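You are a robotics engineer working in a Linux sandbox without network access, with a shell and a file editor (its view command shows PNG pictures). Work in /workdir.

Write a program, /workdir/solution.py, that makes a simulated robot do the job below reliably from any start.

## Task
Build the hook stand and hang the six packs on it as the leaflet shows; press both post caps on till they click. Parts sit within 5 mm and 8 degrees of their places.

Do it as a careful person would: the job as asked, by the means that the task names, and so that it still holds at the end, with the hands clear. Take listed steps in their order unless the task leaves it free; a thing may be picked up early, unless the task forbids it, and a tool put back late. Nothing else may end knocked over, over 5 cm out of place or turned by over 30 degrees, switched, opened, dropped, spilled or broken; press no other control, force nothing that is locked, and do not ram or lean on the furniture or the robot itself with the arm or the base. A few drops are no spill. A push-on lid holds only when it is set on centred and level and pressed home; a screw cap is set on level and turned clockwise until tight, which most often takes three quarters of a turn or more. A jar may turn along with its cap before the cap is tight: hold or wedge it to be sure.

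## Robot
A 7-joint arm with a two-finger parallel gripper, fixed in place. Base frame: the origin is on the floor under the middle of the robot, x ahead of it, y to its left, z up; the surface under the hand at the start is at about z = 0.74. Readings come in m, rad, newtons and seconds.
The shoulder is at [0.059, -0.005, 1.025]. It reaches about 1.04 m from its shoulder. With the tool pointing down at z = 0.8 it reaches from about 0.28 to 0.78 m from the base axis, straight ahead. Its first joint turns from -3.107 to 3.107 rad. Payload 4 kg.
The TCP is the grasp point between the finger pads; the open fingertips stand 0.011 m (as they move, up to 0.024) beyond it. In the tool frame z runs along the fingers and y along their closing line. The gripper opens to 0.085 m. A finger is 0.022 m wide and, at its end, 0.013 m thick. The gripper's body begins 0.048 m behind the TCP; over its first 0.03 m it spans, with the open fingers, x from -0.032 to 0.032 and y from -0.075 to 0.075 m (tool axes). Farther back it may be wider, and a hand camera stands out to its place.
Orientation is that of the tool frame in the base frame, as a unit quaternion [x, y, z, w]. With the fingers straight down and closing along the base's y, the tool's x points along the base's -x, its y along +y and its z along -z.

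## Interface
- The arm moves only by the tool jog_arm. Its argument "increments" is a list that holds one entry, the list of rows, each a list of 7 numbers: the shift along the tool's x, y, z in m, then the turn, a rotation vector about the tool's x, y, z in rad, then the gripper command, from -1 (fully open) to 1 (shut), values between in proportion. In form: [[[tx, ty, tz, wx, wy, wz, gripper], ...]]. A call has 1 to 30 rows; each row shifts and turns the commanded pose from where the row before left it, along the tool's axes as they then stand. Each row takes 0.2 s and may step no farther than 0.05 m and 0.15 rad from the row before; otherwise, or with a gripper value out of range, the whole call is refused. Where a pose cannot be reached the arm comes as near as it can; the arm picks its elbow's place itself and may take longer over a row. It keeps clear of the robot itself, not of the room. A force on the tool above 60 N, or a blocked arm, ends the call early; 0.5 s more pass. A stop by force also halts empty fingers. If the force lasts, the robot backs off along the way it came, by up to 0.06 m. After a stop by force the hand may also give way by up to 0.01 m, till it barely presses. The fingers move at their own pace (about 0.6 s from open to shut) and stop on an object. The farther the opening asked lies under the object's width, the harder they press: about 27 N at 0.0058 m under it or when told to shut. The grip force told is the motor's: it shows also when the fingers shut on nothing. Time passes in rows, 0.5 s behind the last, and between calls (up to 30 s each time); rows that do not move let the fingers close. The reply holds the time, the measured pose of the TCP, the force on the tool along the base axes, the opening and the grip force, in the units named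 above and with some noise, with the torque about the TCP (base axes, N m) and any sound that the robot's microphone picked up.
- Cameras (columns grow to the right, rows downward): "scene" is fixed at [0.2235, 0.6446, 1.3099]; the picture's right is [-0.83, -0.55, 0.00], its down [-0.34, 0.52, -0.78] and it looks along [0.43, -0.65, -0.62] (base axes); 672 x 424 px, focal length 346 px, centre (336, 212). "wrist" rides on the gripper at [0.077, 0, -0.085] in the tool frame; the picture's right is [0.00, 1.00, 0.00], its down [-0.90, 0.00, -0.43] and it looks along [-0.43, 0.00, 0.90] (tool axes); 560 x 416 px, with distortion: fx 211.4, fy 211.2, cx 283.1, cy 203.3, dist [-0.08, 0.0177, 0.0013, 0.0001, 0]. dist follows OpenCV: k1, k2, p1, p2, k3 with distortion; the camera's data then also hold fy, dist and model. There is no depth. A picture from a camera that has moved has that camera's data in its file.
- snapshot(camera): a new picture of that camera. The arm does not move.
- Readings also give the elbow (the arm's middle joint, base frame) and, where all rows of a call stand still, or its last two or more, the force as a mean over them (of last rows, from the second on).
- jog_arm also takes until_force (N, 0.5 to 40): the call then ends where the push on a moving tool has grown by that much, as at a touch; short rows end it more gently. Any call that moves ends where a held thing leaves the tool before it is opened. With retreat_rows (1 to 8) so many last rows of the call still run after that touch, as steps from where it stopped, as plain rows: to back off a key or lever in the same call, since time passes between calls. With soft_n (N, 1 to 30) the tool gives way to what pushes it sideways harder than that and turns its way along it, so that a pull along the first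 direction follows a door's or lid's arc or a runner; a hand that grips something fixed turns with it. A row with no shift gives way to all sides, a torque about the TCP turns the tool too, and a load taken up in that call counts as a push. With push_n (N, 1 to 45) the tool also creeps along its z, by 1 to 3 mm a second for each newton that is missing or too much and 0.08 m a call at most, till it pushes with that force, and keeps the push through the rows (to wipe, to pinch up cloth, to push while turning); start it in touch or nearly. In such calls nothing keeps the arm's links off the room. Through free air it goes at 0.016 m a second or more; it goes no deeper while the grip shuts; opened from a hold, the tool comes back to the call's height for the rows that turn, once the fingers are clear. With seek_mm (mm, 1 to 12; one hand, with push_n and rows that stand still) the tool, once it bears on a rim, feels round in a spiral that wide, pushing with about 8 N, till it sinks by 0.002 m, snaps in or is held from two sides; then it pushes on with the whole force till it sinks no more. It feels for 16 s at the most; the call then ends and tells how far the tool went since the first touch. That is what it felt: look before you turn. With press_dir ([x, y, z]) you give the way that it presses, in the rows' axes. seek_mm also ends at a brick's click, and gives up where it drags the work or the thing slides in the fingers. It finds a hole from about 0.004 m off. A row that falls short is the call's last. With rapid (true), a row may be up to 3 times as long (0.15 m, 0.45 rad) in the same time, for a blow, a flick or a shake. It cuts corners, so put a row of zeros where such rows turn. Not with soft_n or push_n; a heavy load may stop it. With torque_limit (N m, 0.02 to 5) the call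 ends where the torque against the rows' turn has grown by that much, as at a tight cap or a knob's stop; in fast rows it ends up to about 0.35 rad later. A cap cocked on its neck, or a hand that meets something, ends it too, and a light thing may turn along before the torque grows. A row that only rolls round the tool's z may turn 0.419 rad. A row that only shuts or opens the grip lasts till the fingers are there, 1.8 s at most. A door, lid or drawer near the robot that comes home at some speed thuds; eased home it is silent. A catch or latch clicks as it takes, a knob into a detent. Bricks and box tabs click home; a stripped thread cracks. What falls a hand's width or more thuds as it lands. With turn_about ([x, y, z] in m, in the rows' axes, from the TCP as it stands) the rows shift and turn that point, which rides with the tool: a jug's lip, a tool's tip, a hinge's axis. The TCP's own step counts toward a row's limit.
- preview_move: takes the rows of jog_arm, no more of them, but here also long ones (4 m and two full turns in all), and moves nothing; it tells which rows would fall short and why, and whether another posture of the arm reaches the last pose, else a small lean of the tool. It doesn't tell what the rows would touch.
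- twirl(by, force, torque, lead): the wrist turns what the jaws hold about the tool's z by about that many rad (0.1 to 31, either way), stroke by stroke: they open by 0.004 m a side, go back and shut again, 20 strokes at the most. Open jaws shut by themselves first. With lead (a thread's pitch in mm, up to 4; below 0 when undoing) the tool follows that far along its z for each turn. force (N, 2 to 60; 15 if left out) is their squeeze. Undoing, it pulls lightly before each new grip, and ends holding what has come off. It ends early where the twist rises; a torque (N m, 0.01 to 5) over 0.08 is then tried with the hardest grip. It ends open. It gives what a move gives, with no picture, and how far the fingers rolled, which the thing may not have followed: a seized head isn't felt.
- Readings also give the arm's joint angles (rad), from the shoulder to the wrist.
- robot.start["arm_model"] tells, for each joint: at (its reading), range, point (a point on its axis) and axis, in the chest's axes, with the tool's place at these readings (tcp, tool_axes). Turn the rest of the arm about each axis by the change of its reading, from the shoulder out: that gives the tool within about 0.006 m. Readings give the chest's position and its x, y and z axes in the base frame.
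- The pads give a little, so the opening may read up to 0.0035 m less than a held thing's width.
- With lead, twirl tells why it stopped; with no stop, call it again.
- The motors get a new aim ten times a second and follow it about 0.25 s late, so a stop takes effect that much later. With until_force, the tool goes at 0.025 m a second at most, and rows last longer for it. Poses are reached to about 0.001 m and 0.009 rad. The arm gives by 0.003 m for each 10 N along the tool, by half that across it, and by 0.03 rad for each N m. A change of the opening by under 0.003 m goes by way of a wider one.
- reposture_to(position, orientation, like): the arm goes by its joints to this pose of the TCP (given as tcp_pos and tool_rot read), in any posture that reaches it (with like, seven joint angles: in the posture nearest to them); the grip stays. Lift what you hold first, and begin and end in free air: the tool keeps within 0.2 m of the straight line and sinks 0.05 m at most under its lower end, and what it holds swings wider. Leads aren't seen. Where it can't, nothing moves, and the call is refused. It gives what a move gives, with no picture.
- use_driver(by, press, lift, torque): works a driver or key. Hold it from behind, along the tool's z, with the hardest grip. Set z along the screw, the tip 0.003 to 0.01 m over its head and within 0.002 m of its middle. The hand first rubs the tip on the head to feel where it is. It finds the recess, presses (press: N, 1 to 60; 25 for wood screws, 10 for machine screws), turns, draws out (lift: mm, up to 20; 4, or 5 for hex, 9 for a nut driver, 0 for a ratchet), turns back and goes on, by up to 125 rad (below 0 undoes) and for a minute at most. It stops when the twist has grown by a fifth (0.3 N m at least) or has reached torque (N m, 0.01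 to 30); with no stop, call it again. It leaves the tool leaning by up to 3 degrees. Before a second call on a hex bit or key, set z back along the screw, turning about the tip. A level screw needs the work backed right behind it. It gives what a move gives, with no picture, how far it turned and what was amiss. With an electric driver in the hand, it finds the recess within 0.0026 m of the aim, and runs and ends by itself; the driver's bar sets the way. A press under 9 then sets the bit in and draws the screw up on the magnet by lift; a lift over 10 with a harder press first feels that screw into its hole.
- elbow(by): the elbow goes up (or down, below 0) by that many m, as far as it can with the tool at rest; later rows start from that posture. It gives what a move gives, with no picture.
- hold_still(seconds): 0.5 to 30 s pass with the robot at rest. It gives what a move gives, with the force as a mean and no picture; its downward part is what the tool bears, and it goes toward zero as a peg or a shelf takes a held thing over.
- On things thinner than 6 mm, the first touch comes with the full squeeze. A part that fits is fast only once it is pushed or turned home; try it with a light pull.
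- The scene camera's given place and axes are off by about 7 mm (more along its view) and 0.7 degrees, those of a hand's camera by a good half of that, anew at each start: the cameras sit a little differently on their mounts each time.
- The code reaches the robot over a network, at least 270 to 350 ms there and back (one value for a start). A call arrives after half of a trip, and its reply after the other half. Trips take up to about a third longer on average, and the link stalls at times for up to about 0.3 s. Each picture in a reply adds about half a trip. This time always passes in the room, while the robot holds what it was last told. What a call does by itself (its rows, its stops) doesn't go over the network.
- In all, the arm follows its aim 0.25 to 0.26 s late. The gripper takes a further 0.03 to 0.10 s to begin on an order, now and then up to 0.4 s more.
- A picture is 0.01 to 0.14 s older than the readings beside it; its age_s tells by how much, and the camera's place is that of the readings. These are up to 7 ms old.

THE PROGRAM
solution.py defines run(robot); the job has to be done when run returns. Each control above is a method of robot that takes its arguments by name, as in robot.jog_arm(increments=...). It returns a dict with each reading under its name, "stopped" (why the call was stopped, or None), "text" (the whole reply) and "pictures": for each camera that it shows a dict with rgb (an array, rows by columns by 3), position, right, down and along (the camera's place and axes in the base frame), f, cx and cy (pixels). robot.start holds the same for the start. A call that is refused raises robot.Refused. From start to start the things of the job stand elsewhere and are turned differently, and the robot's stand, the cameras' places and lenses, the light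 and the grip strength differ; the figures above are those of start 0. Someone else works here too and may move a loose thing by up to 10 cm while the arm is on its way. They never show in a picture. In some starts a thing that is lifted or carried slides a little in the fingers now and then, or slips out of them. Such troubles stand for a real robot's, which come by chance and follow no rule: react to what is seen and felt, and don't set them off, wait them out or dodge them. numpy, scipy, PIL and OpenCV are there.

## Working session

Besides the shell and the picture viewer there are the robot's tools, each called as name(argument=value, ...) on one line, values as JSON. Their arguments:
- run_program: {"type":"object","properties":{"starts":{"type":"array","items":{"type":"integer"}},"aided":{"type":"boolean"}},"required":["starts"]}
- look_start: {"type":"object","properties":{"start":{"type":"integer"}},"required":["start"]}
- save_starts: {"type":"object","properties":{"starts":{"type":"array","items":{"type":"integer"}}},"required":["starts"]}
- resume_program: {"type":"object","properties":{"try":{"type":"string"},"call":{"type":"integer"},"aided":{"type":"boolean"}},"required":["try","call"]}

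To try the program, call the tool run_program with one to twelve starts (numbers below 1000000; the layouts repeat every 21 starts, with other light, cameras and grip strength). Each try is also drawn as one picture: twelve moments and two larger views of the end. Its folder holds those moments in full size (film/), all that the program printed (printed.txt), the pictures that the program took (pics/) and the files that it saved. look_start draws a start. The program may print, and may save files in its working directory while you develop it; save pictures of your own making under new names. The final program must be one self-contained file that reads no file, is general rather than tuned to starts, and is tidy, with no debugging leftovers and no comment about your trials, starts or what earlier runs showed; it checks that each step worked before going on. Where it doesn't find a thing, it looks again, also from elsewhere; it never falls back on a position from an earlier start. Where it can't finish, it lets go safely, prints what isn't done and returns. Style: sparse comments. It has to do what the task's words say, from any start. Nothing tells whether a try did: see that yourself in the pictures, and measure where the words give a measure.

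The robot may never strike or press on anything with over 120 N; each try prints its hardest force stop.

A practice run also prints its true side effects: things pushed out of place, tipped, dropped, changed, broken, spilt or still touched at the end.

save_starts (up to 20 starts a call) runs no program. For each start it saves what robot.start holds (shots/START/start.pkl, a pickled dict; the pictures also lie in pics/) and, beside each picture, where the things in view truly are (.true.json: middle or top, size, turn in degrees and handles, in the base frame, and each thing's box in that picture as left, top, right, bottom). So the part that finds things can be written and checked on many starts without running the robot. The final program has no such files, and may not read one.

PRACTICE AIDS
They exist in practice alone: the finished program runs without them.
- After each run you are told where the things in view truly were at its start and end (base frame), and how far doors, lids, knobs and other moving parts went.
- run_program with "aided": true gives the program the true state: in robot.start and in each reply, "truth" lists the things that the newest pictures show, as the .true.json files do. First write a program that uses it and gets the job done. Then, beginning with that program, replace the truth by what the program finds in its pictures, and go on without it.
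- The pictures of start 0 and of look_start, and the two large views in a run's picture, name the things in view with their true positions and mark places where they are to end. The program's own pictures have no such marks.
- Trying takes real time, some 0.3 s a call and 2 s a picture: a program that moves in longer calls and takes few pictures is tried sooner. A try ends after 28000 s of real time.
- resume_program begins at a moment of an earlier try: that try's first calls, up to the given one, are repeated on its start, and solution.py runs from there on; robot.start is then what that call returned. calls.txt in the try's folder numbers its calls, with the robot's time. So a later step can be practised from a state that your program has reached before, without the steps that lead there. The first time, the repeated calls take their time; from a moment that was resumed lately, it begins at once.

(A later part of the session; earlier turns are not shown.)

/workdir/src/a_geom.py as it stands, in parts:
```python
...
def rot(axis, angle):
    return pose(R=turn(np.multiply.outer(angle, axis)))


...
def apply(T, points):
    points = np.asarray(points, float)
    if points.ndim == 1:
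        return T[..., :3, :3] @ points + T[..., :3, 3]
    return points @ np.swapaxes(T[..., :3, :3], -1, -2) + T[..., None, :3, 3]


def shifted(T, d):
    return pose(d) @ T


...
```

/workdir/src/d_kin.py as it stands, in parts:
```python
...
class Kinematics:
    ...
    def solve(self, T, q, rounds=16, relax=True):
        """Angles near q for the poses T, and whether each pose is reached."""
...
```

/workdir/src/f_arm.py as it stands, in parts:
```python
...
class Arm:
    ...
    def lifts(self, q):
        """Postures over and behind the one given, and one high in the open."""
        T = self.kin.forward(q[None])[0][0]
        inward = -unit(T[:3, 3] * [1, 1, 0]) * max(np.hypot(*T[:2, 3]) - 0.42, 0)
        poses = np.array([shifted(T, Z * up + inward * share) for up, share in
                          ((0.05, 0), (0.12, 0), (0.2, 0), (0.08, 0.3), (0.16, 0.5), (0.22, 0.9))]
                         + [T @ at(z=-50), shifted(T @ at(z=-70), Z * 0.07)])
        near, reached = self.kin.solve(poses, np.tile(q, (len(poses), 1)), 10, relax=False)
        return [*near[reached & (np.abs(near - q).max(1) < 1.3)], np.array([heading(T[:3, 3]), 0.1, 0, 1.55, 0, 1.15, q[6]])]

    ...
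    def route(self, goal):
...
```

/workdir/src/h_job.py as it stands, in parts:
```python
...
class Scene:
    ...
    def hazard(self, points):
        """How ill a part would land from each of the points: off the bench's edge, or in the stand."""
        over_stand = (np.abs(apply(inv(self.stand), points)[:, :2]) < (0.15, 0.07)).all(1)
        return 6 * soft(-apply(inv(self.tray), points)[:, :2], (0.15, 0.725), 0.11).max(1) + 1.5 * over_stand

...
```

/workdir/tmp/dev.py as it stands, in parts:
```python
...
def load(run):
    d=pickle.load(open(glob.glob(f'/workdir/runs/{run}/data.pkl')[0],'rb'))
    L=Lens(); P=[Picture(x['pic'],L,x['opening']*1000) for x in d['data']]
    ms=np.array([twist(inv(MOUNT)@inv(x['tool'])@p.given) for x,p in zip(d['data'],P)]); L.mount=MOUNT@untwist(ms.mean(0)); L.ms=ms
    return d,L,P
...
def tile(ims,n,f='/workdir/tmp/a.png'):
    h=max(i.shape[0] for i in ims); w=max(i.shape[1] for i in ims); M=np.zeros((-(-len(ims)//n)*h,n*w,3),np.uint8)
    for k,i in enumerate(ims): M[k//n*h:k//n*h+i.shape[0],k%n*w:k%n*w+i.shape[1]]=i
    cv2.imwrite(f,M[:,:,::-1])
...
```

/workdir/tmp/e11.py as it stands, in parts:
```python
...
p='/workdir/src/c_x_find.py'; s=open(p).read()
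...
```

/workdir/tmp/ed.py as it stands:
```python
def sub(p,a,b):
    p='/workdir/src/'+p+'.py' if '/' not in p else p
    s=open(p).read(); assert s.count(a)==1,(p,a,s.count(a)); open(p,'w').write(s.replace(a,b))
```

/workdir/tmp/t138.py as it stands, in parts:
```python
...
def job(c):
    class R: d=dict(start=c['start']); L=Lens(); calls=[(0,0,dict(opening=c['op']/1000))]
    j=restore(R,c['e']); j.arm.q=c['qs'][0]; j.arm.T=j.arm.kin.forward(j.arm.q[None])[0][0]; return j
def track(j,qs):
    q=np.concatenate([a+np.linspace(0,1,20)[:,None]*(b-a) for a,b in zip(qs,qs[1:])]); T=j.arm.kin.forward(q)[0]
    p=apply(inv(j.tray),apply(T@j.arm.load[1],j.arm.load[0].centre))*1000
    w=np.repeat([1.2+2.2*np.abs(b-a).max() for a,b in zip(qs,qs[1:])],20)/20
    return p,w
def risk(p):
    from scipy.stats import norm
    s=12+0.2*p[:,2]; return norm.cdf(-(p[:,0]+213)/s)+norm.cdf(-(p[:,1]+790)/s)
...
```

View /workdir/runs/029_start214/film.png

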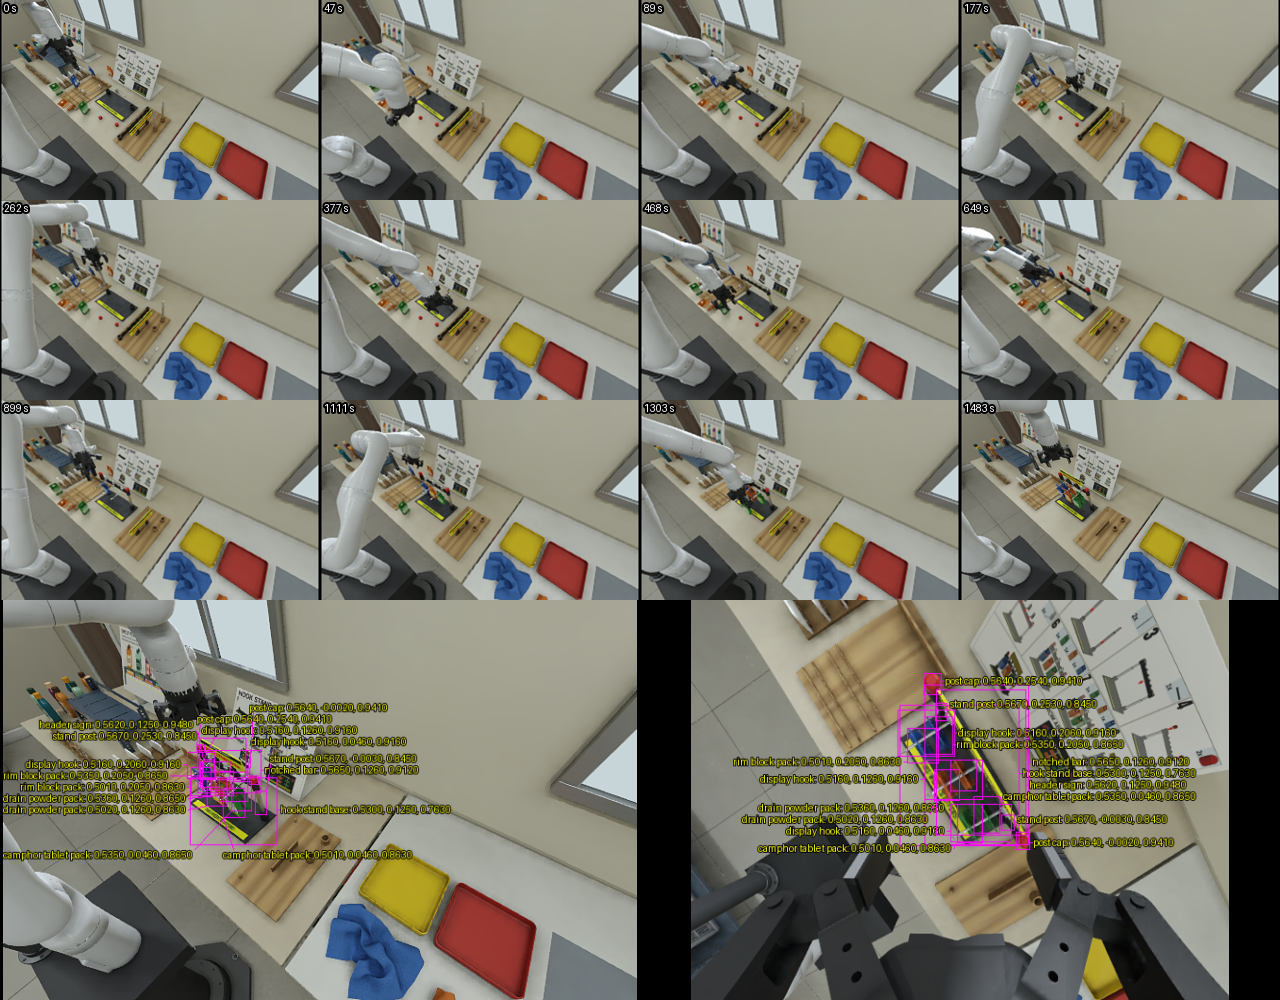

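```bash
cd /workdir; cat runs/029_start217/printed.txt | head -20; wc -l runs/029_start217/calls.txt; grep -n "reposture" runs/029_start217/calls.txt | head -3 | cut -c1-300; sed -n 1,330p src/i_work.py
```

```text
Setback at 1242 s: the part left the fingers.
Setback at 1968 s: a orange part is nowhere to be seen.
Setback at 2333 s: a orange part is nowhere to be seen.
Setback at 2715 s: a orange part is nowhere to be seen.
Stopped: a orange part is nowhere to be seen. Not done: the front orange pack, the front green pack, the header sign
1125 runs/029_start217/calls.txt
2:2 8.8 s reposture_to
5:5 12.9 s reposture_to
8:8 17.5 s reposture_to


# ---------------------------------------------------------------- handling parts

STEADY = {'hook': [rot(X, 0.07)] + tilted(Y, 90, -90, 135, -135), 'cap': tilted(X, 0, 90), 'post': tilted(X, 0, 90),
          'bar': tilted(X, 0, 90), 'sign': tilted(X, 0, 90)}
SITE = bulk(box(140, (28, 52), (0, 212)), box(105, (-62, 45), (78, 200)))
FINGERS = bulk(Solid(np.concatenate([solid.corners for solid in hand_solids(0)[:6:5]]) / MM))
PACK_RESTS = tilted(X, 0, 90) + tilted(Y, 90)


def varied(grips, cost, count):
    """The cheapest few grips that differ in the way that the hand points."""
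    chosen = []
    for g in np.argsort(cost)[:np.isfinite(cost).sum()]:
        if all(np.abs(grips.T[g, :3, :3] - grips.T[k, :3, :3]).max() > 0.2 for k in chosen):
            chosen.append(g)
    return np.array(chosen[:count], int)


def grounded(kind, T):
    """T with the part's middle over the origin and its lowest point at that level."""
    T = pose(R=T[:3, :3]) @ pose(-kind.body.centre)
    return shifted(T, -Z * apply(T, kind.body.corners)[:, 2].min())


def turned_like(kind, T, like):
    middle = pose(kind.body.centre)
    return pose((T @ middle)[:3, 3], like[:3, :3]) @ inv(middle)


def barred(kind, T):
    """For each grip inf if the bench is in its way when the part rests as at T, else 0."""
    grips, poses = GRIPS[kind.name], grounded(kind, T) @ kind.some_twins
    room = [gap(hand_cloud(w), poses @ G, [(GROUND, np.eye(4))], 2 * MM).max() for G, w in zip(grips.T, grips.width)]
    return np.where(np.array(room) > 1.5 * MM, 0, np.inf)


def cheapest(cost, stances, q):
    best = cost.argmin(0), np.arange(cost.shape[1])
    return cost[best], stances[best], q[best]


def upward(T):
    return np.stack([lifted(T, 45), T], -3)


class Handling(Scene):
    """Picking up, carrying and setting down. A path is a list of poses that lead a part to where it rests."""

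    def __init__(self, robot):
        super().__init__(robot)
        self.shaken, self.grip = False, None

    def grip_costs(self, kind, path, things, firm=True):
        """For each grip its least cost on the path, with the tool's pose in the part's frame and the angles for that."""
        grips, twins = GRIPS[kind.name], kind.twins[:, None]
        cost, q = hold_costs(self.arm, path @ twins, grips.T, grips.width, things, grips.loose & firm)
        return cheapest(cost, twins @ grips.T, q)

    def skew_costs(self, part, things):
        """Like grip_costs, for a hand that is turned or leant off the part's faces: shutting it then turns the part."""
        grips, twins = GRIPS[part.kind.name], part.kind.some_twins[:, None]
        tools = part.T @ twins @ grips.T
        pads = tools[..., :3, 3] + tools[..., :3, 2] * (finger_tip(grips.width)[:, None] - 6) * MM
        skews = tilted(Z, -30, -15, 15, 30) + tilted(unit(np.cross(part.centre, Z)), 10, 20)
        tools = np.concatenate([pose(pads) @ skew @ pose(-pads) @ tools for skew in skews])
        cost, q = hold_costs(self.arm, upward(np.eye(4))[None], tools.reshape(-1, 4, 4), np.tile(grips.width + 16, len(tools)),
                             things + [(part.kind.body, part.T)])
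        return cheapest(cost.reshape(len(tools), -1) + 3, inv(part.T) @ tools, q.reshape(len(tools), -1, 7))

    def free_spots(self, part, count, shun):
        """Places on the bench with room round them, the handiest first."""
        grid = np.array([(x, y, 0) for x in range(-160, 330, 20) for y in range(-740, 250, 20)]) * MM
        things = self.obstacles(part)[1:] + [(bulk(box(150, (-110, 75), 50)), self.stand)]
        spots, costs = [], []
        for floor in (0, 8 * MM):
            points = apply(self.tray, grid) + Z * floor
            room = np.min([shape.depth(apply(inv(T), points + Z * 2 * MM)).min(1) for shape, T in things
                           if not floor or shape not in (TRAY, BOARD)], 0)
            if floor:
                room = np.minimum(room, np.minimum(np.minimum(grid[:, 0] + 0.04, 0.125 - grid[:, 0]), 0.115 - np.abs(grid[:, 1])))
            for p, r in zip(points[room > 0.03], room[room > 0.03]):
                if shun is None or np.linalg.norm(p - shun) > 0.17:
                    spots.append(p)
                    costs.append(((np.hypot(*p[:2]) - 0.5) / 0.15) ** 2 - 40 * min(r, 0.085) + np.linalg.norm(p - part.centre))
        chosen = []
        for k in np.argsort(costs):
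            if all(np.linalg.norm(spots[k] - p) > 0.07 for p in chosen):
                chosen.append(spots[k])
        return chosen[:count]

    def stopovers(self, part, shun=None):
        """For each way of resting, the poses in which the part can be set down, each with its twins."""
        kind = part.kind
        for spots, rest in itertools.product(np.array_split(self.free_spots(part, 16, shun), 4), STEADY.get(kind.name, PACK_RESTS)):
            T = grounded(kind, rest)
            yaws = np.arange(0, 360 if rest[2, 2] < 0.5 else 360 / len(kind.twins), 30) * DEG
            poses = (pose(np.reshape(spots, (-1, 1, 3))) @ rot(Z, yaws) @ T).reshape(-1, 4, 4)
            clear = gap(shape_cloud(kind.body), lifted(poses, 7), self.obstacles(part), 10 * MM) > 4 * MM
            x, y, z = np.moveaxis(apply(inv(self.tray) @ poses, kind.body.corners), -1, 0)
            poses = poses[clear & (x.min(1) > -0.195) & ((z.min(1) < 4 * MM) | (np.abs(y).max(1) < 0.115))]
            if len(poses):
                yield poses[:, None] @ kind.some_twins

    def stop_costs(self, stops, grips, widths, things):
        """The cost of each grip at each twin of each stopover."""
        cost = hold_costs(self.arm, upward(stops.reshape(-1, 4, 4)), grips, widths, things)[0]
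        lying = np.arccos(np.clip(stops[..., 2, 2], -1, 1))
        return cost.reshape(*stops.shape[:2], len(grips)) + 0.6 * lying[..., None]

    def pick_costs(self, part, path, *gone):
        grips, things = GRIPS[part.kind.name], self.obstacles(part, *gone)
        cost, stance, q = self.grip_costs(part.kind, path, things)
        if ((cost + grips.cost).min() > 4.5 or part.failed) and not part.slot:
            options = self.grip_costs(part.kind, path, things, False), self.skew_costs(part, things)
            cost, stance, q = cheapest(*map(np.array, zip(*options)))
        for g in part.failed:
            cost = cost + 2 * (np.abs(grips.T[:, :3, :3] - grips.T[g, :3, :3]).max((1, 2)) < 0.3)
        return cost + grips.cost, stance, q

    def plan(self, part, pick, place_cost, shun):
        """The cheapest way to bring the part on: its cost, the first grip, and a stopover or None.

        pick and place_cost are what each grip costs where the part is and where it is to go.
        """
        grips, things = GRIPS[part.kind.name], self.obstacles(part) + [(SITE, self.stand)]
        g = (pick + np.minimum(place_cost, 99)).argmin()
        cost, stop = pick[g] + place_cost[g] if shun is None else np.inf, None
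        indirect = np.minimum(place_cost, 8 + barred(part.kind, np.eye(4))) if cost > 7 else None
        for tried, stops in enumerate(self.stopovers(part, shun) if cost > 7 else ()):
            if cost < (9 if tried < 3 else 13) and tried:
                break
            onward = (place_cost if stops[0, 0, 2, 2] > 0.5 else indirect) + grips.cost
            unusable = barred(part.kind, stops[0, 0])
            down, up = varied(grips, pick + unusable, 6), varied(grips, onward + unusable, 10)
            if not len(down):
                continue
            first = self.stop_costs(stops, grips.T[down], grips.width[down], things) + pick[down]
            total, able = np.full(len(stops), 30.0), np.isfinite(first).any((1, 2))
            if len(up) and able.any():
                second = self.stop_costs(stops[able], grips.T[up], grips.width[up], things) + onward[up]
                total[able] = np.minimum(second.min((1, 2)), 30)
            total += 2 + first.min((1, 2))
            k = total.argmin()
            if total[k] < cost:
                twin, j = divmod(first[k].argmin(), len(down))
                cost, g, stop = total[k], down[j], stops[k, twin]
        return cost, g, stop

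    def pushes(self, part, way):
        """Poses of the shut hand, just short of a part, from which it would push that squarely along the way."""
        def room(ahead=0):
            return gap(cloud, inv(shifted(tools, way * ahead * MM)) @ part.T, [(FINGERS, np.eye(4))], 15 * MM) / MM

        count, cloud = 3000, shape_cloud(part.kind.body)
        leans = RANDOM.normal(size=(count, 3)) * (0.4, 0.3, 0) - Y * np.clip(2.5 * np.hypot(*part.centre[:2]) - 1.3, 0, 1)
        tips = rot(Z, heading(part.centre)) @ pose(R=turn(leans)) @ rot(X, np.pi) @ rot(Z, RANDOM.uniform(-np.pi, np.pi, count))
        points = RANDOM.choice(apply(part.T, cloud.points.reshape(-1, 3)), count) + RANDOM.normal(size=(count, 3)) * 5 * MM
        tools = pose(points - way * 30 * MM) @ tips @ at(z=-finger_tip(0))
        tools = shifted(tools, np.outer(points[:, 2] - apply(tools, FINGERS.corners)[..., 2].min(1), Z))
        tools = tools[self.arm.kin.guesses(tools)[1] & (points[:, 2] > TABLE + 2 * MM)]
        for _ in range(4):
            tools = shifted(tools, np.outer(room() - 6, way) * MM)
        tools = tools[room(11) < -2]
        for back in (0, 20, 40):
            tools = tools[gap(hand_cloud(0), tools @ at(z=-back), [(part.kind.body, part.T)], 5 * MM) > 4 * MM]
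        return tools

    def nudges(self, part):
        """Ways to slide a loose part, as cost, tool pose, angles and shift."""
        kind, things = part.kind, self.obstacles(part)
        for way in rot(Z, np.arange(16) * np.pi / 8)[:, :3, 0]:
            steps = np.outer(range(0, 90, 5), way) * MM
            room = gap(shape_cloud(kind.body), shifted(lifted(part.T, 3), steps), things[1:], 30 * MM)
            ends = [k for k in (4, 9, 16) if room[:k + 1].min() > min(room[0], 0) - 1 * MM]
            tools = self.pushes(part, way) if ends else ()
            for k in ends if len(tools) else ():
                cost, q = (row[0] for row in hold_costs(self.arm, pose(steps[k + 1::-1])[None], tools, np.zeros(len(tools)), things))
                cost += 4 * np.abs(np.cross(way, tools[:, :3, 3] + tools[:, :3, 2] * 20 * MM - part.centre)[:, 2]) / kind.body.radius
                for back in (25, BACK):
                    cost[gap(hand_cloud(0), shifted(tools @ at(z=-back), steps[k]), things, 3 * MM) < 2 * MM] = np.inf
                best, centre = cost.argmin(), part.centre + steps[k]
                if np.isfinite(cost[best]):
                    grip = self.grip_costs(kind, upward(shifted(part.T, steps[k])), things, False)[0] + GRIPS[kind.name].cost
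                    place = 3 * self.hazard(centre[None])[0] - 100 * room[k] + 30 * abs(np.hypot(*centre[:2]) - 0.55)
                    yield cost[best] + min(grip.min(), 14) + place, tools[best], q[best], steps[k]

    def nudge(self, part):
        """Slides a part that is hard to grip to a better place with the shut fingertips; says whether it could."""
        arm, best = self.arm, min(self.nudges(part), key=lambda option: option[0], default=None)
        note('nudge', part.kind.name, best and best[0], best and best[3])  #dbg
        if not best:
            return False
        _, tool, q, shift = best
        play = unit(shift) * 6 * MM
        part.duds.append(part.centre)
        arm.fingers(0)
        arm.approach(tool @ at(z=-BACK), q)
        if arm.line(tool, until_force=5, step=0.01):
            arm.line(shifted(tool, play + shift), until_force=6, step=0.004)
            part.T = shifted(part.T, (arm.T[:3, 3] - tool[:3, 3] - play) * (1, 1, 0))
            note('nudged', bool(arm.stopped), (arm.T[:3, 3] - tool[:3, 3]) * 1000, arm.force)  #dbg
            arm.line(shifted(arm.T, -play))
        arm.line(arm.T @ at(z=-BACK))
        return True

    def roomiest(self, openings, way):
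        """The first of the openings that leaves the hand room on its way, else the one that leaves most."""
        return max(openings, key=lambda w: gap(hand_cloud(w), way, self.obstacles()[1:], 3.5 * MM).min())

    def pick(self, part, path, g, stance, q):
        """Takes hold of the part with grip g, the tool at stance in the part's frame, and runs the path backwards.

        Says whether the part sits in the fingers as the grip has it; a hand that comes askew may fail to turn it.
        """
        arm, kind = self.arm, part.kind
        grip, width = GRIPS[kind.name].T[g], GRIPS[kind.name].width[g]
        way = np.array([part.T @ stance @ at(z=-back) for back in (0, 15, 30, BACK)])
        wide = self.roomiest(width + np.array((22, 16, 12, 8, 28)), way)
        arm.fingers(wide)
        arm.approach(way[-1], q)
        pic = arm.look()
        judge = self.judge(kind, part.pics + [pic], part)
        T = judge.trim(part.T, judge.pics)[0]
        here, mark = judge.fit(T, [pic])
        note('pick', kind.name, g, mark, np.array(kind.off(here, T)) * 1000, twist(inv(part.T) @ T) * 1000, part=(part, T))  #dbg
        if mark < min(part.least, SURE) or kind.off(here, T)[0] > 5 * MM:
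            raise part.missed('the part has moved')
        T = turned_like(kind, T, part.T) if part.slot else self.settled(part, kind.aligned(T, part.T))
        path, part.T, goal = T @ inv(part.T) @ path, T, T @ stance
        deepest = goal @ at(z=3 * (width == 2 * ROD_RADIUS))
        arm.line(goal @ at(z=15 - BACK))
        arm.line(deepest, until_force=5, step=0.01)
        blocked = arm.stopped and apply(inv(arm.T), goal[:3, 3])[2] > 3 * MM
        if not arm.stopped:
            arm.settle(deepest)
        if not blocked:
            arm.fingers(0)
        note('grip', blocked, width, arm.opening, arm.reply['finger_force'], arm.force, twist(inv(goal) @ arm.T) * 1000)  #dbg
        square = arm.opening < width + 2.5
        askew = kind.off(goal @ inv(grip), T)[1] > 0.1 or part.slot and part.slot.hangs
        if blocked or arm.opening < max(width - 4.5, 1) or not (square or askew and arm.opening < width + 12):
            part.failed.append(g)
            arm.fingers(wide)
            arm.line(goal @ at(z=-BACK))
            raise part.missed('the fingers did not get hold of the part')
        hold = grip @ untwist(twist(inv(goal) @ arm.T) * [1, 0, 1, 0, 1, 0]) if square else inv(T) @ arm.T
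        self.held, self.grip, arm.load = part, g, (kind.body, inv(hold))
        self.vacate(part)
        if not arm.line(*(path[-2::-1] @ inv(T) @ arm.T), until_force=15, step=0.01):
            note('stuck', arm.stopped, arm.force)  #dbg
            arm.pause()
            part.failed.append(g)
            arm.line(goal, until_force=5, step=0.01)
            self.release()
            raise part.missed('the part is caught')
        part.least, part.duds = SURE, []
        if self.slipped():
            self.check_hold(arm.look())
            arm.line(lifted(arm.T, 35), until_force=10)
        return square

    def slipped(self):
        """Whether the fingers have come to hold a thinner piece of the part."""
        return self.arm.opening < GRIPS[self.held.kind.name].width[self.grip] - 4.5

    def vacate(self, part):
        if part.slot:
            part.slot.part, part.slot.done, self.shaken = None, False, True
        part.slot = None

    def bring(self, path, twins):
        """Carries the held part to the start of the path; gives the twin of it that is to be run."""
        arm = self.arm
        paths, grip = path @ np.array(twins)[:, None], inv(arm.load[1])
        cost, q = hold_costs(arm, paths, grip[None], [round(arm.opening)], self.obstacles(), need=0.3 * MM)
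        k = cost[:, 0].argmin()
        if not np.isfinite(cost[k, 0]):
            raise Trouble('the part cannot be put there as it is held')
        arm.approach(paths[k, 0] @ grip, q[k, 0])
        return twins[k]

    def check_hold(self, pic):
        """Sees whether the part has slid or swung in the fingers; gives the share of its edges that were found."""
        def attempt(start, aside, slide, spin, reach, favour):
            plumb = pose(tool[:3, 3], axes_from(down, np.cross(tool[:3, 1], down)))
            A, share = fit(kind.edges, start, [pic], (aside, 0.3, slide, 0.3, spin, 0.3), plumb, reach=reach)
            return [(share + favour, A)] * (share > 0.4)

        kind, tool = self.held.kind, pic.tool
        T, down = tool @ self.arm.load[1], unit(tool[:3, 1] * tool[2, 1] - Z)
        slides = shifted(T, np.outer(range(0, 70, 5), down) * MM)
        if self.slipped():
            room = gap(hand_cloud(self.arm.opening + 4), inv(slides) @ tool, [(kind.body, np.eye(4))])
            slides = slides[np.argmax(room > -0.5 * MM):]
        T = slides[0]
        tight, share = fit(kind.edges, T, [pic], (0.7, 0.2, 0.7, 0.3, 1, 0.3), tool)
        found = [(share + 0.06, tight)] + attempt(T, 1.2, 0.6, 1, 6, 0.06) + attempt(T, 5, 5, 8, 24, -0.06)
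        for start in slides[:5]:
            found += attempt(start, 0.6, 2.5, 1.2, 8, 0.03)
        share, best = max(found, key=lambda f: f[0] - 15 * kind.off(f[1], T)[0])
        if share < CERTAIN:
            for start in slides[1:7]:
                found += attempt(start, 2, 2.5, 3, 10, 0)
            for start in (T @ kind.mistaken).reshape(-1, 4, 4) if kind.name == 'post' else ():
                found += attempt(start, 0.6, 2.5, 1.2, 0, -0.05)
            pads = tool @ at(z=finger_tip(self.arm.opening) - 6)
            for swing in tilted(Y, *both_ways(20, 40, 60, 80)):
                found += attempt(pads @ swing @ inv(pads) @ T, 5, 5, 8, 24, -0.08)
            share, best = max(found, key=lambda f: f[0])
        note('in hand', found[0][0], share, twist(inv(tool) @ best @ inv(self.arm.load[1])) * 1000, part=(self.held, best))  #dbg
        self.arm.load = (kind.body, inv(tool) @ best)
        return share

    def release(self):
        arm, part = self.arm, self.held
        arm.ease()
        part.T, part.pics = arm.T @ arm.load[1], []
        wide = self.roomiest(arm.opening + np.array((10, 8, 6)), arm.T @ np.array([at(z=-back) for back in (0, 15, 30)]))
        arm.load = self.held = None
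        arm.fingers(wide)
        arm.line(arm.T @ at(z=-25), until_force=8, step=0.01)
        arm.line(arm.T @ at(z=25 - BACK))

    def set_down(self, T):
        arm = self.arm
        self.bring(upward(lifted(T, 3)), [np.eye(4)])
        self.check_hold(arm.look())
        tool = T @ inv(arm.load[1])
```

```bash
cd /workdir; sed -n 330,760p src/i_work.py
```

```text
        tool = T @ inv(arm.load[1])
        if arm.line(lifted(tool, 12), until_force=4):
            arm.line(lifted(tool, -45), until_force=2, step=0.002)
        note('set down', arm.stopped, twist(inv(T) @ arm.T @ arm.load[1]) * 1000)  #dbg
        self.release()

    def set_aside(self):
        """Sets the held part down at the best free place, if need be in a way in which it will tip over."""
        arm, part = self.arm, self.held
        part.T, part.doubts = arm.T @ arm.load[1], 3
        for stops in self.stopovers(part):
            cost = self.stop_costs(lifted(stops, 3), inv(arm.load[1])[None], [round(arm.opening)], self.obstacles())
            if np.isfinite(cost.min()):
                return self.set_down(stops.reshape(-1, 4, 4)[cost.argmin()])
        low = apply(part.T, part.kind.body.corners)[:, 2].min()
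        poses = np.array([pose(spot + Z * (0.06 - low)) @ rot(Z, yaw) @ pose(-part.centre * [1, 1, 0]) @ arm.T
                          for spot in self.free_spots(part, 4, None) for yaw in np.arange(8) * np.pi / 4])
        k, q = arm.choose(poses, np.arange(len(poses)) // 8 * 0.3)
        if k is not None:
            arm.travel(q)
        self.let_down()

    def let_down(self):
        self.arm.line(lifted(self.arm.T, -400), until_force=2, step=0.005)
        self.release()

    def empty_hand(self):
        """After trouble: leaves the hand empty. Gives the part that fell from it, if one did."""
        arm = self.arm
        for put in (self.set_aside, self.set_aside, self.let_down):
            with contextlib.suppress(Trouble):
                arm.pause()
                if arm.load:
                    put()
            if not arm.load:
                break
        fallen, self.held, arm.load = self.held, None, None
        if fallen:
            fallen.T, fallen.last = None, arm.T[:3, 3]
        if fallen and fallen.kind.name == 'post':
            with contextlib.suppress(Trouble):
                arm.line(lifted(arm.T, 60), until_force=8)
        return fallen


# ---------------------------------------------------------------- the job

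class Slot:
    """A place on the stand: the kind of part, where it ends in the stand's frame, and how far above it sets off."""

    def __init__(self, step, name, x, y, z, rise=0):
        self.step, self.kind, self.goal, self.rise = step, KINDS[name], at(x, y, z), rise
        self.hangs, self.clips, self.column = not rise, name in ('hook', 'sign'), x
        self.part, self.done = None, False


COLUMNS = (('blue', -80), ('orange', 0), ('green', 80))
CLIPPED = dict(loose=(1.5, 1, 1, 1, 1, 2), pivot=Z * CLIP_DEPTH * MM)
DROOP = at(z=CLIP_DEPTH) @ rot(X, 0.045) @ at(z=-CLIP_DEPTH)
SLIDE = 15 * MM
PATIENCE = 40
TIME_ALLOWED = 6000


def leaflet_steps():
    return ([Slot('a post', 'post', x, POST_Y, POST_Z, 90) for x in (-POST_X, POST_X)]
            + [Slot('the notched bar', 'bar', 0, POST_Y, BAR_Z, 56)]
            + [Slot('a post cap', 'cap', x, POST_Y, CAP_Z, 25) for x in (-POST_X, POST_X)]
            + [Slot('a hook', 'hook', x, POST_Y, CLIP_Z, 40) for _, x in COLUMNS]
            + [Slot(f'the {row} {colour} pack', colour, x, y, PACK_Z)
               for row, y in (('rear', 9), ('front', -25)) for colour, x in COLUMNS]
            + [Slot('the header sign', 'sign', 0, POST_Y, CLIP_Z, 42)])


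class Job(Handling):
    def __init__(self, robot):
        super().__init__(robot)
        self.slots = leaflet_steps()

    def hook_of(self, slot):
        return next(s.part for s in self.slots if s.kind.name == 'hook' and s.column == slot.column)

    def later(self, slot):
        return [s.part for s in self.slots[self.slots.index(slot) + 1:] if s.part]

    def in_front(self, slot):
        """The packs that have to be off before the slot can be filled or emptied."""
        return [part for part in self.later(slot) if part.slot.hangs and part.slot.column == slot.column]

    def free_peg(self, part):
        """The rearmost empty slot for a pack on a hook that is up."""
        return next((s for s in self.slots if s.kind is part.kind and s.hangs and not s.part and self.hook_of(s)), None)

    def berths(self, part):
        """A lost pack may still hang somewhere on its hook."""
        slot = self.free_peg(part)
        if not slot:
            return super().berths(part)
        _, _, bend, _, rest = self.way_in(slot)
        places = between(rest, lifted(bend, -5), 2 if slot.goal[1, 3] > 0 else 1)
        return [T for T in [*places[::-1], rest] if np.linalg.norm((T[:3, 3] - part.last)[:2]) < 0.08]

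    def locate(self, part):
        """A pack that turns out to hang on its hook is not loose: it can only come off along the rod."""
        super().locate(part)
        slot = self.free_peg(part)
        if slot and part.T[2, 2] > 0.85 and HOOK.depth(apply(inv(self.hook_of(slot).T) @ part.T, [Z * HOLE_Z * MM])).min() < 8 * MM:
            slot.part, part.slot = part, slot
            raise Trouble('a pack hangs out of place')

    def way_in(self, slot):
        if not slot.hangs:
            return self.top @ slot.goal @ np.array([at(z=slot.rise), at()])
        root, bend, tip, rest = apply(self.hook_of(slot).T, np.r_[ROD, [(0, slot.goal[1, 3] / MM - POST_Y, ROD[0, 2])]] * MM)
        R = axes_from(Z, np.cross(root - bend, Z))
        holes = [tip - R[:, 1] * 35 * MM, tip - R[:, 1] * 3 * MM, bend + Z * MM, rest, rest - Z * (HOLE_RADIUS - ROD_RADIUS - 1) * MM]
        return np.array([pose(hole, R) @ at(z=-HOLE_Z) for hole in holes])

    def way_out(self, part):
        """The path by which a part came to where it is."""
        if not part.slot:
            return upward(part.T)
        if not part.slot.hangs:
            return np.array([lifted(part.T, part.slot.rise), part.T])
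        return np.array([*(part.kind.aligned(T, part.T) for T in self.way_in(part.slot)[:3]), lifted(part.T, 4), part.T])

    def blocker(self, cost, point, suspects):
        """One of the fewest suspects whose going brings cost(*gone) down; those on the stand go only if they must."""
        far = {part: np.linalg.norm(part.centre - point) - part.kind.body.radius for part in suspects if not part.lost
               and (not part.slot or part.slot.hangs or part.slot.clips)}
        gone = sorted([part for part in sorted(far, key=far.get)[:9] if far[part] < 0.17],
                      key=lambda part: (self.slots.index(part.slot) if part.slot else 99, -far[part]))
        least = cost(*gone)
        for part in list(gone) if np.isfinite(least) else ():
            others = [other for other in gone if other is not part]
            now = cost(*others)
            if now < (30 if part.slot else max(least + 3, 7)):
                gone, least = others, now if part.slot else least
        return gone[-1] if gone and np.isfinite(least) else None

    def take(self, part, place_cost, shun=None, depth=0):
        """Picks the part up, or else moves what is in its way; says whether it is now held as place_cost wishes."""
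        path = self.way_out(part)
        pick, stance, q = self.pick_costs(part, path)
        if pick.min() > 9 and depth < 2:
            other = self.blocker(lambda *gone: self.pick_costs(part, path, *gone)[0].min(), part.centre,
                                 self.loose() + self.later(part.slot) if part.slot else [p for p in self.parts if p is not part])
            note('blocked', part.kind.name, pick.min(), other and other.kind.name)  #dbg
            if other:
                self.move(other, part.centre, depth + 1)
                return False
        if not part.slot and (not np.isfinite(pick.min()) or len(part.duds) % 3 == 2) and self.nudge(part):
            return False
        if not np.isfinite(pick.min()):
            raise part.missed('there is no room for the hand')
        cost, g, stop = self.plan(part, pick, place_cost, shun)
        note('plan', part.kind.name, cost, g, stop is not None, np.isfinite(place_cost).sum(), place_cost.min())  #dbg
        if not self.pick(part, path, g, stance[g], q[g]) or not np.isfinite(cost):
            self.set_aside()
        elif stop is not None:
            self.set_down(stop)
        return self.held is not None

    def move(self, part, point, depth=0):
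        """Takes a step towards having the part stand free, away from the point."""
        if part.slot:
            part = ([part] + self.in_front(part.slot))[-1]
        else:
            self.locate(part)
            self.check_neighbours(part)
        note('move', part.kind.name, bool(part.slot))  #dbg
        self.take(part, np.zeros(len(GRIPS[part.kind.name].T)), point, depth)

    def fetch(self, slot):
        """Takes a step towards having a part for the slot in hand; says whether it is, and held so that it can go in."""
        def place_costs(*gone):
            return self.grip_costs(kind, way_in, self.obstacles(*gone))[0]

        def effort(part):
            if part.lost:
                return 60
            if kind.name == 'post':
                return np.linalg.norm(part.centre - way_in[-1, :3, 3])
            pick = self.pick_costs(part, upward(part.T))[0]
            return min((pick + place_cost).min(), pick.min() + 8, 50)

        kind, way_in = slot.kind, self.way_in(slot)
        choice, place_cost = [part for part in self.loose() if part.kind is kind], place_costs()
        part = min(choice, key=effort) if len(choice) > 1 else choice[0]
        self.locate(part)
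        self.check_neighbours(part)
        place_cost, point = place_costs(part), apply(way_in[-1], kind.body.centre)
        other = next((other for other in self.loose(part) if not other.lost
                      and gap(shape_cloud(kind.body), way_in, [(other.kind.body, other.T)]).min() < 8 * MM), None)
        if not other and place_cost.min() > 7:
            other = self.blocker(lambda *gone: place_costs(part, *gone).min(), point, self.loose(part) + self.later(slot))
        if other:
            self.move(other, point)
            return False
        if not np.isfinite(place_cost.min()):
            raise Trouble('the hand cannot get to its place')
        return self.take(part, place_cost)

    def push_in(self, slot, tools):
        """Pushes the held part down into its slot; says whether it got to the bottom, as far as touch can tell.

        A slide in the fingers is hard to see, so the push also reaches to where the part would end without one.
        """
        def push(aside):
            arm.line(shifted(tools[-1], along * aside + down * reach), until_force=22 if cap else 10, step=0.004)
            note('in', aside * 1000, bool(arm.stopped), twist(inv(tools[-1]) @ arm.T) * 1000, arm.force, arm.clicked)  #dbg
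            return short()

        def probe(aside):
            arm.line(*[shifted(tools[-1], along * x - down * (max(depths.values()) + 7 * MM))
                       for x in ((arm.aim[:3, 3] - tools[-1, :3, 3]) @ along, aside)], until_force=10, step=0.005)
            return push(aside)

        def short():
            return (tools[-1, :3, 3] - arm.T[:3, 3]) @ down

        arm, cap, along, down = self.arm, slot.kind.name == 'cap', self.top[:3, 0], -self.top[:3, 2]
        arm.clicked, slack = False, 2 * SLIDE if slot.kind.name == 'post' else SLIDE
        slide = np.subtract(*(apply(arm.T @ hold, slot.kind.body.centre)
                              for hold in (arm.load[1], inv(GRIPS[slot.kind.name].T[self.grip])))) @ down
        reach = slack + np.clip(slide, 0, SLIDE)
        depths = {0: push(0)}
        if cap and arm.clicked:
            return True
        if depths[0] < SLIDE / 2 - reach:
            return False
        if slot.clips and 3 * MM < depths[0] < SLIDE:
            # Either it stands on a tooth of the bar or it has slid in the fingers.
            for aside in np.array((4, -4, 8, -8)) * MM:
                depths[aside] = probe(aside)
                if depths[aside] < depths[0] - 3 * MM:
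                    return True
            return probe(0) < max(depths.values()) - 2 * MM
        if short() > 3 * MM:
            before, stuck = arm.T, short()
            arm.jog(np.zeros((3, 6)), push_n=14, seek_mm=5, press_dir=(down @ arm.T[:3, :3]).tolist())
            if short() > stuck - 1.5 * MM:
                arm.line(before)
            note('seek', arm.stopped, short() * 1000, arm.force, arm.clicked)  #dbg
        return (arm.clicked or short() < 6 * MM) if cap else short() < slack

    def thread(self, tools):
        """Runs the held pack along its hook; says whether it got to its place."""
        arm = self.arm
        before = between(tools[0], tools[1], 4)[2]
        if arm.line(before, until_force=3):
            arm.settle(before, [0 * X, apply(arm.load[1], Z * HOLE_Z * MM)])
        arm.line(*tools[1:], until_force=3, step=0.005)
        note('thread', bool(arm.stopped), (arm.T[:3, 3] - tools[-1, :3, 3]) @ self.stand[:3, :3] * 1000, arm.force)  #dbg
        return np.linalg.norm(arm.T[:2, 3] - tools[-1, :2, 3]) < 2 * MM

    def seat(self, slot):
        arm, sure = self.arm, False
        for _ in range(3):
            twin = self.bring(self.way_in(slot), slot.kind.twins)
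            pic, before = arm.look(), arm.load[1]
            if self.check_hold(pic) < 0.4 and len(self.held.failed) < 2:
                self.held.failed.append(self.grip)
                raise Trouble('the part is not held as it should be')
            if apart(before, arm.load[1])[1] > 8 * DEG:
                continue
            if not sure and not self.check_stand([pic]):
                sure = True
                continue
            tools = self.way_in(slot) @ twin @ inv(arm.load[1])
            arm.line(tools[0], until_force=5)
            if not slot.hangs:
                arm.settle(tools[0], [0 * X, arm.load[1][:3, 3]])
            if self.thread(tools) if slot.hangs else self.push_in(slot, tools):
                slot.part, self.held.slot = self.held, slot
                return self.release()
            arm.pause()
            behind = [T for T in tools[-2::-1] if not slot.hangs or (T[:3, 3] - arm.T[:3, 3]) @ self.stand[:3, 1] < 0]
            arm.line(*behind or [tools[0]], until_force=15, step=0.01)
            sure = False
        raise Trouble('the part does not go in')

    def press(self, slot):
        """Presses a cap home with the shut fingertips."""
        arm, grip = self.arm, at(z=20 + finger_tip(0)) @ rot(X, np.pi)
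        paths = upward(self.top @ slot.goal) @ np.array(ROUND)[:, None]
        cost, q = hold_costs(arm, paths, grip[None], [0], self.obstacles(slot.part))
        k = cost[:, 0].argmin()
        if not np.isfinite(cost[k, 0]):
            raise Trouble('the cap is out of reach')
        arm.fingers(0)
        arm.approach(paths[k, 0] @ grip, q[k, 0])
        arm.line(lifted(paths[k, 1], -10) @ grip, until_force=5, step=0.004)
        if arm.stopped:
            arm.jog(np.zeros((8, 6)), push_n=32)
        note('press', arm.stopped, (arm.T[2, 3] - (paths[k, 1] @ grip)[2, 3]) * 1000, arm.force, arm.clicked)  #dbg
        arm.line(paths[k, 0] @ grip)

    def sight(self, slot, pics, *starts):
        """Where the pictures show a slot's part, its mark, and whether it sits well."""
        kind = slot.kind
        goal = self.way_in(slot)[-1] @ (DROOP if kind.name == 'hook' else at(z=-1) if slot.hangs else at())
        judge = self.judge(kind, pics, slot.part)
        starts += (goal @ kind.mistaken[-1, 0],) * (kind.name == 'post')
        T, mark = max([judge.trim(goal, pics, **(CLIPPED if slot.clips else {}))] + [judge.trim(T, pics) for T in starts],
                      key=lambda f: f[1])
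        far, angle = kind.off(T, goal)
        note('sight', kind.name, mark, far * 1000, angle / DEG, twist(inv(goal) @ kind.aligned(T, goal)) * 1000, part=(slot.part, T))  #dbg
        good = mark > 0.2 and far < 3.8 * MM and angle < 5.5 * DEG
        if slot.hangs:
            T = self.settled(slot.part, kind.aligned(T, goal))
        return goal if good and kind.name != 'hook' else T, mark, good

    def verify(self, slot, pics):
        """Sees whether a part sits in its slot, from more sides if need be; one that is not there at all is lost."""
        part = slot.part
        for again in (False, True):
            if again:
                pics = pics + self.portraits(part, 2, 0.8, pics)
                self.check_stand(pics)
            self.follow_lean(pics)
            if slot.hangs:
                hook = self.hook_of(slot)
                T, mark, good = self.sight(hook.slot, pics)
                hook.T = T if good else hook.T
            T, mark, slot.done = self.sight(slot, pics, *[part.T] * again)
            if slot.done:
                break
        part.T, part.pics = T, pics
        if mark < 0.2:
            for other in self.in_front(slot) * (slot.kind.name == 'hook') + [part]:
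                self.vacate(other)
                other.T, other.last = None, other.centre

    def fill(self, slot):
        """Takes the next step towards having the slot filled."""
        note('---', slot.step)  #dbg
        if slot.part or self.in_front(slot):
            return self.move(slot.part or self.in_front(slot)[-1], self.stand[:3, 3])
        if not self.fetch(slot):
            return
        self.seat(slot)
        cap = slot.kind.name == 'cap'
        for _ in range(2):
            if cap and not self.arm.clicked:
                self.press(slot)
        clicked, pics = self.arm.clicked, self.portraits(slot.part, 2, 0.7)
        self.verify(slot, pics)
        if cap and slot.part:
            slot.done = clicked
        for other in self.slots:
            if other.hangs and other.done and other is not slot and abs(other.column - slot.column) < 100:
                _, mark, good = self.sight(other, pics)
                self.shaken |= mark > 0.35 and not good
        self.shaken |= all(s.done for s in self.slots)

    def review(self):
        """Looks over all that hangs on the bar."""
        note('review')  #dbg
        for slot in self.slots:
            if slot.clips and slot.part:
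                pics = self.portraits(slot.part, 2, 0.7)
                for part in [slot.part] + self.in_front(slot):
                    if part.slot:
                        self.verify(part.slot, pics)
        self.shaken = False

    def endangered(self, part):
        """Whether a loose part is where the stand will be, or could hardly be gripped once that is up."""
        if np.linalg.norm(part.centre - self.stand[:3, 3]) > 0.33:
            return False
        free, built = (self.grip_costs(part.kind, upward(part.T), self.fixed + [(BASE, self.stand)] + site)[0].min()
                       for site in ([], [(SITE, self.stand)]))
        note('site', part.kind.name, free, built)  #dbg
        return built > free + 2.5 or gap(shape_cloud(part.kind.body), part.T[None], [(SITE, self.stand)])[0] < 10 * MM

    def advance(self):
        """Does the next thing that needs doing."""
        if self.shaken:
            return self.review()
        for part in self.loose():
            if part.doubts and not part.lost:
                part.doubts = part.doubts - 1 if self.endangered(part) else 0
                if part.doubts:
                    return self.move(part, self.stand[:3, 3])
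        self.fill(next(slot for slot in self.slots if not slot.done))

    def build(self):
        most, patience, reason = 0, PATIENCE, 'the work gets no further'
        while self.shaken or not all(slot.done for slot in self.slots):
            if patience < 0 or self.arm.reply['time_s'] > TIME_ALLOWED:
                raise Trouble(reason)
            try:
                self.advance()
            except (Trouble, ValueError) as trouble:
                note('TROUBLE', trouble, self.arm.stopped, *[traceback.format_exc()] * isinstance(trouble, ValueError))  #dbg
                print(f'Setback at {self.arm.reply["time_s"]:.0f} s: {trouble}.')
                patience -= 12 if isinstance(trouble, Missing) else 3
                reason, self.shaken, fallen = str(trouble), True, self.empty_hand()
                if fallen:
                    with contextlib.suppress(Trouble):
                        self.locate(fallen)
            done = sum(slot.done for slot in self.slots)
            most, patience = (done, PATIENCE) if done > most else (most, patience - 1)

    def withdraw(self):
        """Lets go of what is held and takes the hand up, clear of everything."""
        self.empty_hand()
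        if self.stand is not None:
            self.arm.view(self.stand[:3, 3], 0.48)


def run(robot):
    job = Job(robot)
    try:
        job.survey()
        job.build()
    except Exception as trouble:
        note('STOPPED', traceback.format_exc())  #dbg
        print(f'Stopped: {trouble}. Not done:', ', '.join(slot.step for slot in job.slots if not slot.done))
    try:
        job.withdraw()
    except Exception as trouble:
        print(f'The hand could not be taken clear: {trouble}.')
```

```bash
cd /workdir; awk '$2>1225 && $2<1250' runs/029_start217/calls.txt; ls runs/029_start217 | head; grep -n "def soft" -A4 src/a_geom.py src/*.py | head -8
```

```text
547 1225.9 s hold_still
548 1226.3 s snapshot
549 1227.6 s jog_arm
550 1230.3 s jog_arm
551 1232.1 s jog_arm
552 1234.7 s jog_arm
553 1238.5 s reposture_to
554 1242.5 s reposture_to
555 1243.8 s hold_still
556 1245.5 s jog_arm
557 1249.7 s reposture_to
calls.txt
film
film.png
pics
printed.txt
solution.py
src/c_vision.py:4:def soft(x, edge, width):
src/c_vision.py-5-    return np.clip((x - edge) / width + 0.5, 0, 1)
src/c_vision.py-6-
src/c_vision.py-7-
src/c_vision.py-8-# For each colour: a plain contrast that falls at its border, and how surely a pixel has it.
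```

```bash
cd /workdir; cp -r src tmp/src_bak16; export OMP_NUM_THREADS=1 OPENBLAS_NUM_THREADS=1; cat tmp/ed.py; sed -n 1,40p tmp/dev.py; cat > tmp/t139.py <<'E'
exec(open('/workdir/tmp/t138.py').read().split("if __name__")[0])
import time
rows=[]
t=time.time()
for k,c in list(enumerate(C))[::int(sys.argv[1])]:
    j=job(c); p,w=track(j,c['qs']); r0=(risk(p)*w).sum()/w.sum(); e0=(risk(p)*w).sum()
    try: qs=np.r_[c['qs'][:1],j.arm.route(c['qs'][-1])]
    except NoWay: print('noway',k); continue
    p1,w1=track(j,qs); r1=(risk(p1)*w1).sum()/w1.sum()
    rows.append((k,r0,r1,e0,(risk(p1)*w1).sum(),w.sum(),w1.sum(),len(c['qs'])-1,len(qs)-1,(p[:,2]*w).sum()/w.sum(),(p1[:,2]*w1).sum()/w1.sum()))
r=np.array(rows); print(len(r),'risk',r[:,1:3].mean(0).round(4),'exposure',r[:,3:5].mean(0).round(4),'time',r[:,5:7].mean(0).round(2),'legs',r[:,7:9].mean(0).round(2),'height',r[:,9:11].mean(0).round(),'cpu',round((time.time()-t)/len(r),2))
for x in r[np.argsort(-r[:,2])[:10]]: print(x.round(2))
E
timeout 500 python3 tmp/t139.py 3
```

```text
def sub(p,a,b):
    p='/workdir/src/'+p+'.py' if '/' not in p else p
    s=open(p).read(); assert s.count(a)==1,(p,a,s.count(a)); open(p,'w').write(s.replace(a,b))
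import sys,glob,pickle,json,time,os
import numpy as np,cv2
for f in sorted(glob.glob('/workdir/src/*.py')): exec(compile(open(f).read(),f,'exec'))
BASE_LOOKS=[(BASE,'dark'),(STRIP,'yellow')]
def tpose(t,shape):
    R=rot(Z,t['yaw']*DEG); return pose(t['centre'])@R@pose(-shape.centre)
def load(run):
    d=pickle.load(open(glob.glob(f'/workdir/runs/{run}/data.pkl')[0],'rb'))
    L=Lens(); P=[Picture(x['pic'],L,x['opening']*1000) for x in d['data']]
    ms=np.array([twist(inv(MOUNT)@inv(x['tool'])@p.given) for x,p in zip(d['data'],P)]); L.mount=MOUNT@untwist(ms.mean(0)); L.ms=ms
    return d,L,P
def draw(im,pic,shape,T,s=1,col=(255,0,255),colour=None,off=(0,0)):
    pts,sl,o,st=edge_matches(shape,colour,T,pic,2)
    for (u,v),q in zip((pic.pixels(pts)+.5-off)*s-.5,st): cv2.circle(im,(int(u*16),int(v*16)),12,col if q>.1 else (0,255,255),-1,16,4)
def wire(im,pic,solids,T,s=1,col=(255,0,255),off=(0,0)):
    for so in solids:
        for a,b,n,m in so.edges:
            if n@m>0.9: continue
            uv=(pic.pixels(apply(T,np.linspace(a,b,8)))+.5-off)*s-.5; uv=uv[(np.abs(uv)<4000).all(1)]
            if len(uv)>1: cv2.polylines(im,[(uv*16).astype(np.int32)],False,col,1,16,4)
def big(pic,s): return cv2.resize(pic.raw,None,fx=s,fy=s,interpolation=cv2.INTER_CUBIC)
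def crop(pic,items,size=400,pad=1.3,wires=False,gamma=1):
    sh,T=items[0][:2]; uv=pic.pixels(apply(T,sh.corners)); uv=uv[(np.abs(uv)<2000).all(1)]
    if not len(uv): return np.zeros((size,size,3),np.uint8)
    c=(uv.min(0)+uv.max(0))/2; w=min(max(np.ptp(uv,axis=0).max()*pad,30),560); s=size/w; off=c-w/2
    im=cv2.warpAffine(pic.raw,np.array([[s,0,(.5-off[0])*s-.5],[0,s,(.5-off[1])*s-.5]]),(size,size),flags=cv2.INTER_CUBIC)
    if gamma!=1: im=(255*(im/255.)**gamma).astype(np.uint8)
    for it in items:
        if wires or not hasattr(it[0],'edge'): wire(im,pic,it[0].solids,it[1],s,off=off)
        else: draw(im,pic,it[0],it[1],s,colour=it[2] if len(it)>2 else None,off=off)
    return im
def tile(ims,n,f='/workdir/tmp/a.png'):
    h=max(i.shape[0] for i in ims); w=max(i.shape[1] for i in ims); M=np.zeros((-(-len(ims)//n)*h,n*w,3),np.uint8)
    for k,i in enumerate(ims): M[k//n*h:k//n*h+i.shape[0],k%n*w:k%n*w+i.shape[1]]=i
    cv2.imwrite(f,M[:,:,::-1])
def fpic(f,L=None,op=85):
    j=json.load(open(f.replace('.png','.json'))); j['rgb']=cv2.imread(f)[:,:,::-1]; return Picture(j,L or Lens(),op)
np.set_printoptions(suppress=True,precision=3,linewidth=170)
RUNS=(0,1,2,3,5,7,10,14,15,17,18,20)
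def things(d):
137 risk [0.014 0.014] exposure [0.111 0.111] time [7.38 7.31] legs [2.68 2.64] height [222. 220.] cpu 0.45
[201.     0.13   0.13   0.99   0.96   7.62   7.59   3.     3.   193.31 192.78]
[  3.     0.11   0.11   0.9    0.89   7.86   7.8    3.     3.   263.4  262.67]
[177.     0.09   0.09   0.75   0.75   7.93   7.93   3.     3.   197.45 196.91]
[156.     0.1    0.09   0.61   0.59   6.34   6.33   3.     3.   158.78 158.14]
[300.     0.09   0.09   0.53   0.52   5.8    5.8    2.     2.   265.92 265.75]
[405.     0.06   0.06   0.86   0.82  15.21  14.04   4.     3.   205.13 205.56]
[147.     0.06   0.06   0.5    0.48   8.32   8.32   3.     3.   217.9  217.15]
[111.     0.     0.06   0.03   0.25   7.21   4.39   3.     2.   235.43 165.27]
[ 15.     0.06   0.06   0.5    0.49   8.68   8.69   3.     3.   177.22 176.91]
[  9.     0.05   0.05   0.84   0.81  17.38  16.13   6.     5.   259.01 261.86]
```

```bash
cd /workdir; export OMP_NUM_THREADS=1 OPENBLAS_NUM_THREADS=1; python3 - <<'E'
exec(open('tmp/ed.py').read())
sub('f_arm','''        """Postures over and behind the one given, and one high in the open."""''','''        """Postures over and behind the one given, one high in the open, and for a load some farther over the bench."""''')
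sub('f_arm','''        near, reached = self.kin.solve(poses, np.tile(q, (len(poses), 1)), 10, relax=False)
        return [*near''','''        if self.load and self.hazard(apply(T @ self.load[1], [self.load[0].centre]))[0] > 0:
            aside = shifted(T, Z * 0.08 + 0.08 * rot(Z, np.arange(12) * np.pi / 6)[:, :3, 0])
            poses = np.r_[poses, aside[np.argsort(self.hazard(apply(aside @ self.load[1], self.load[0].centre)))[:4]]]
        near, reached = self.kin.solve(poses, np.tile(q, (len(poses), 1)), 10, relax=False)
        return [*near''')
E
timeout 500 python3 tmp/t139.py 3
```

```text
137 risk [0.014 0.007] exposure [0.111 0.061] time [7.38 7.27] legs [2.68 2.68] height [222. 215.] cpu 0.54
[300.     0.09   0.09   0.53   0.52   5.8    5.8    2.     2.   265.92 265.75]
[405.     0.06   0.06   0.86   0.82  15.21  14.04   4.     3.   205.13 205.56]
[111.     0.     0.06   0.03   0.25   7.21   4.39   3.     2.   235.43 165.27]
[  9.     0.05   0.05   0.84   0.82  17.38  16.28   6.     5.   259.01 261.64]
[105.     0.04   0.04   0.4    0.41  11.29  11.29   2.     2.   283.92 283.98]
[  3.     0.11   0.04   0.9    0.28   7.86   7.88   3.     3.   263.4  257.63]
[378.     0.03   0.03   0.56   0.5   16.27  15.31   5.     4.   263.36 248.82]
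[393.     0.03   0.03   0.19   0.19   6.18   6.18   2.     2.   283.66 283.91]
[  6.     0.04   0.03   0.44   0.36  12.01  11.91   3.     3.   244.4  209.37]
[192.     0.04   0.03   0.28   0.2    7.39   7.26   3.     3.   263.1  261.25]
```

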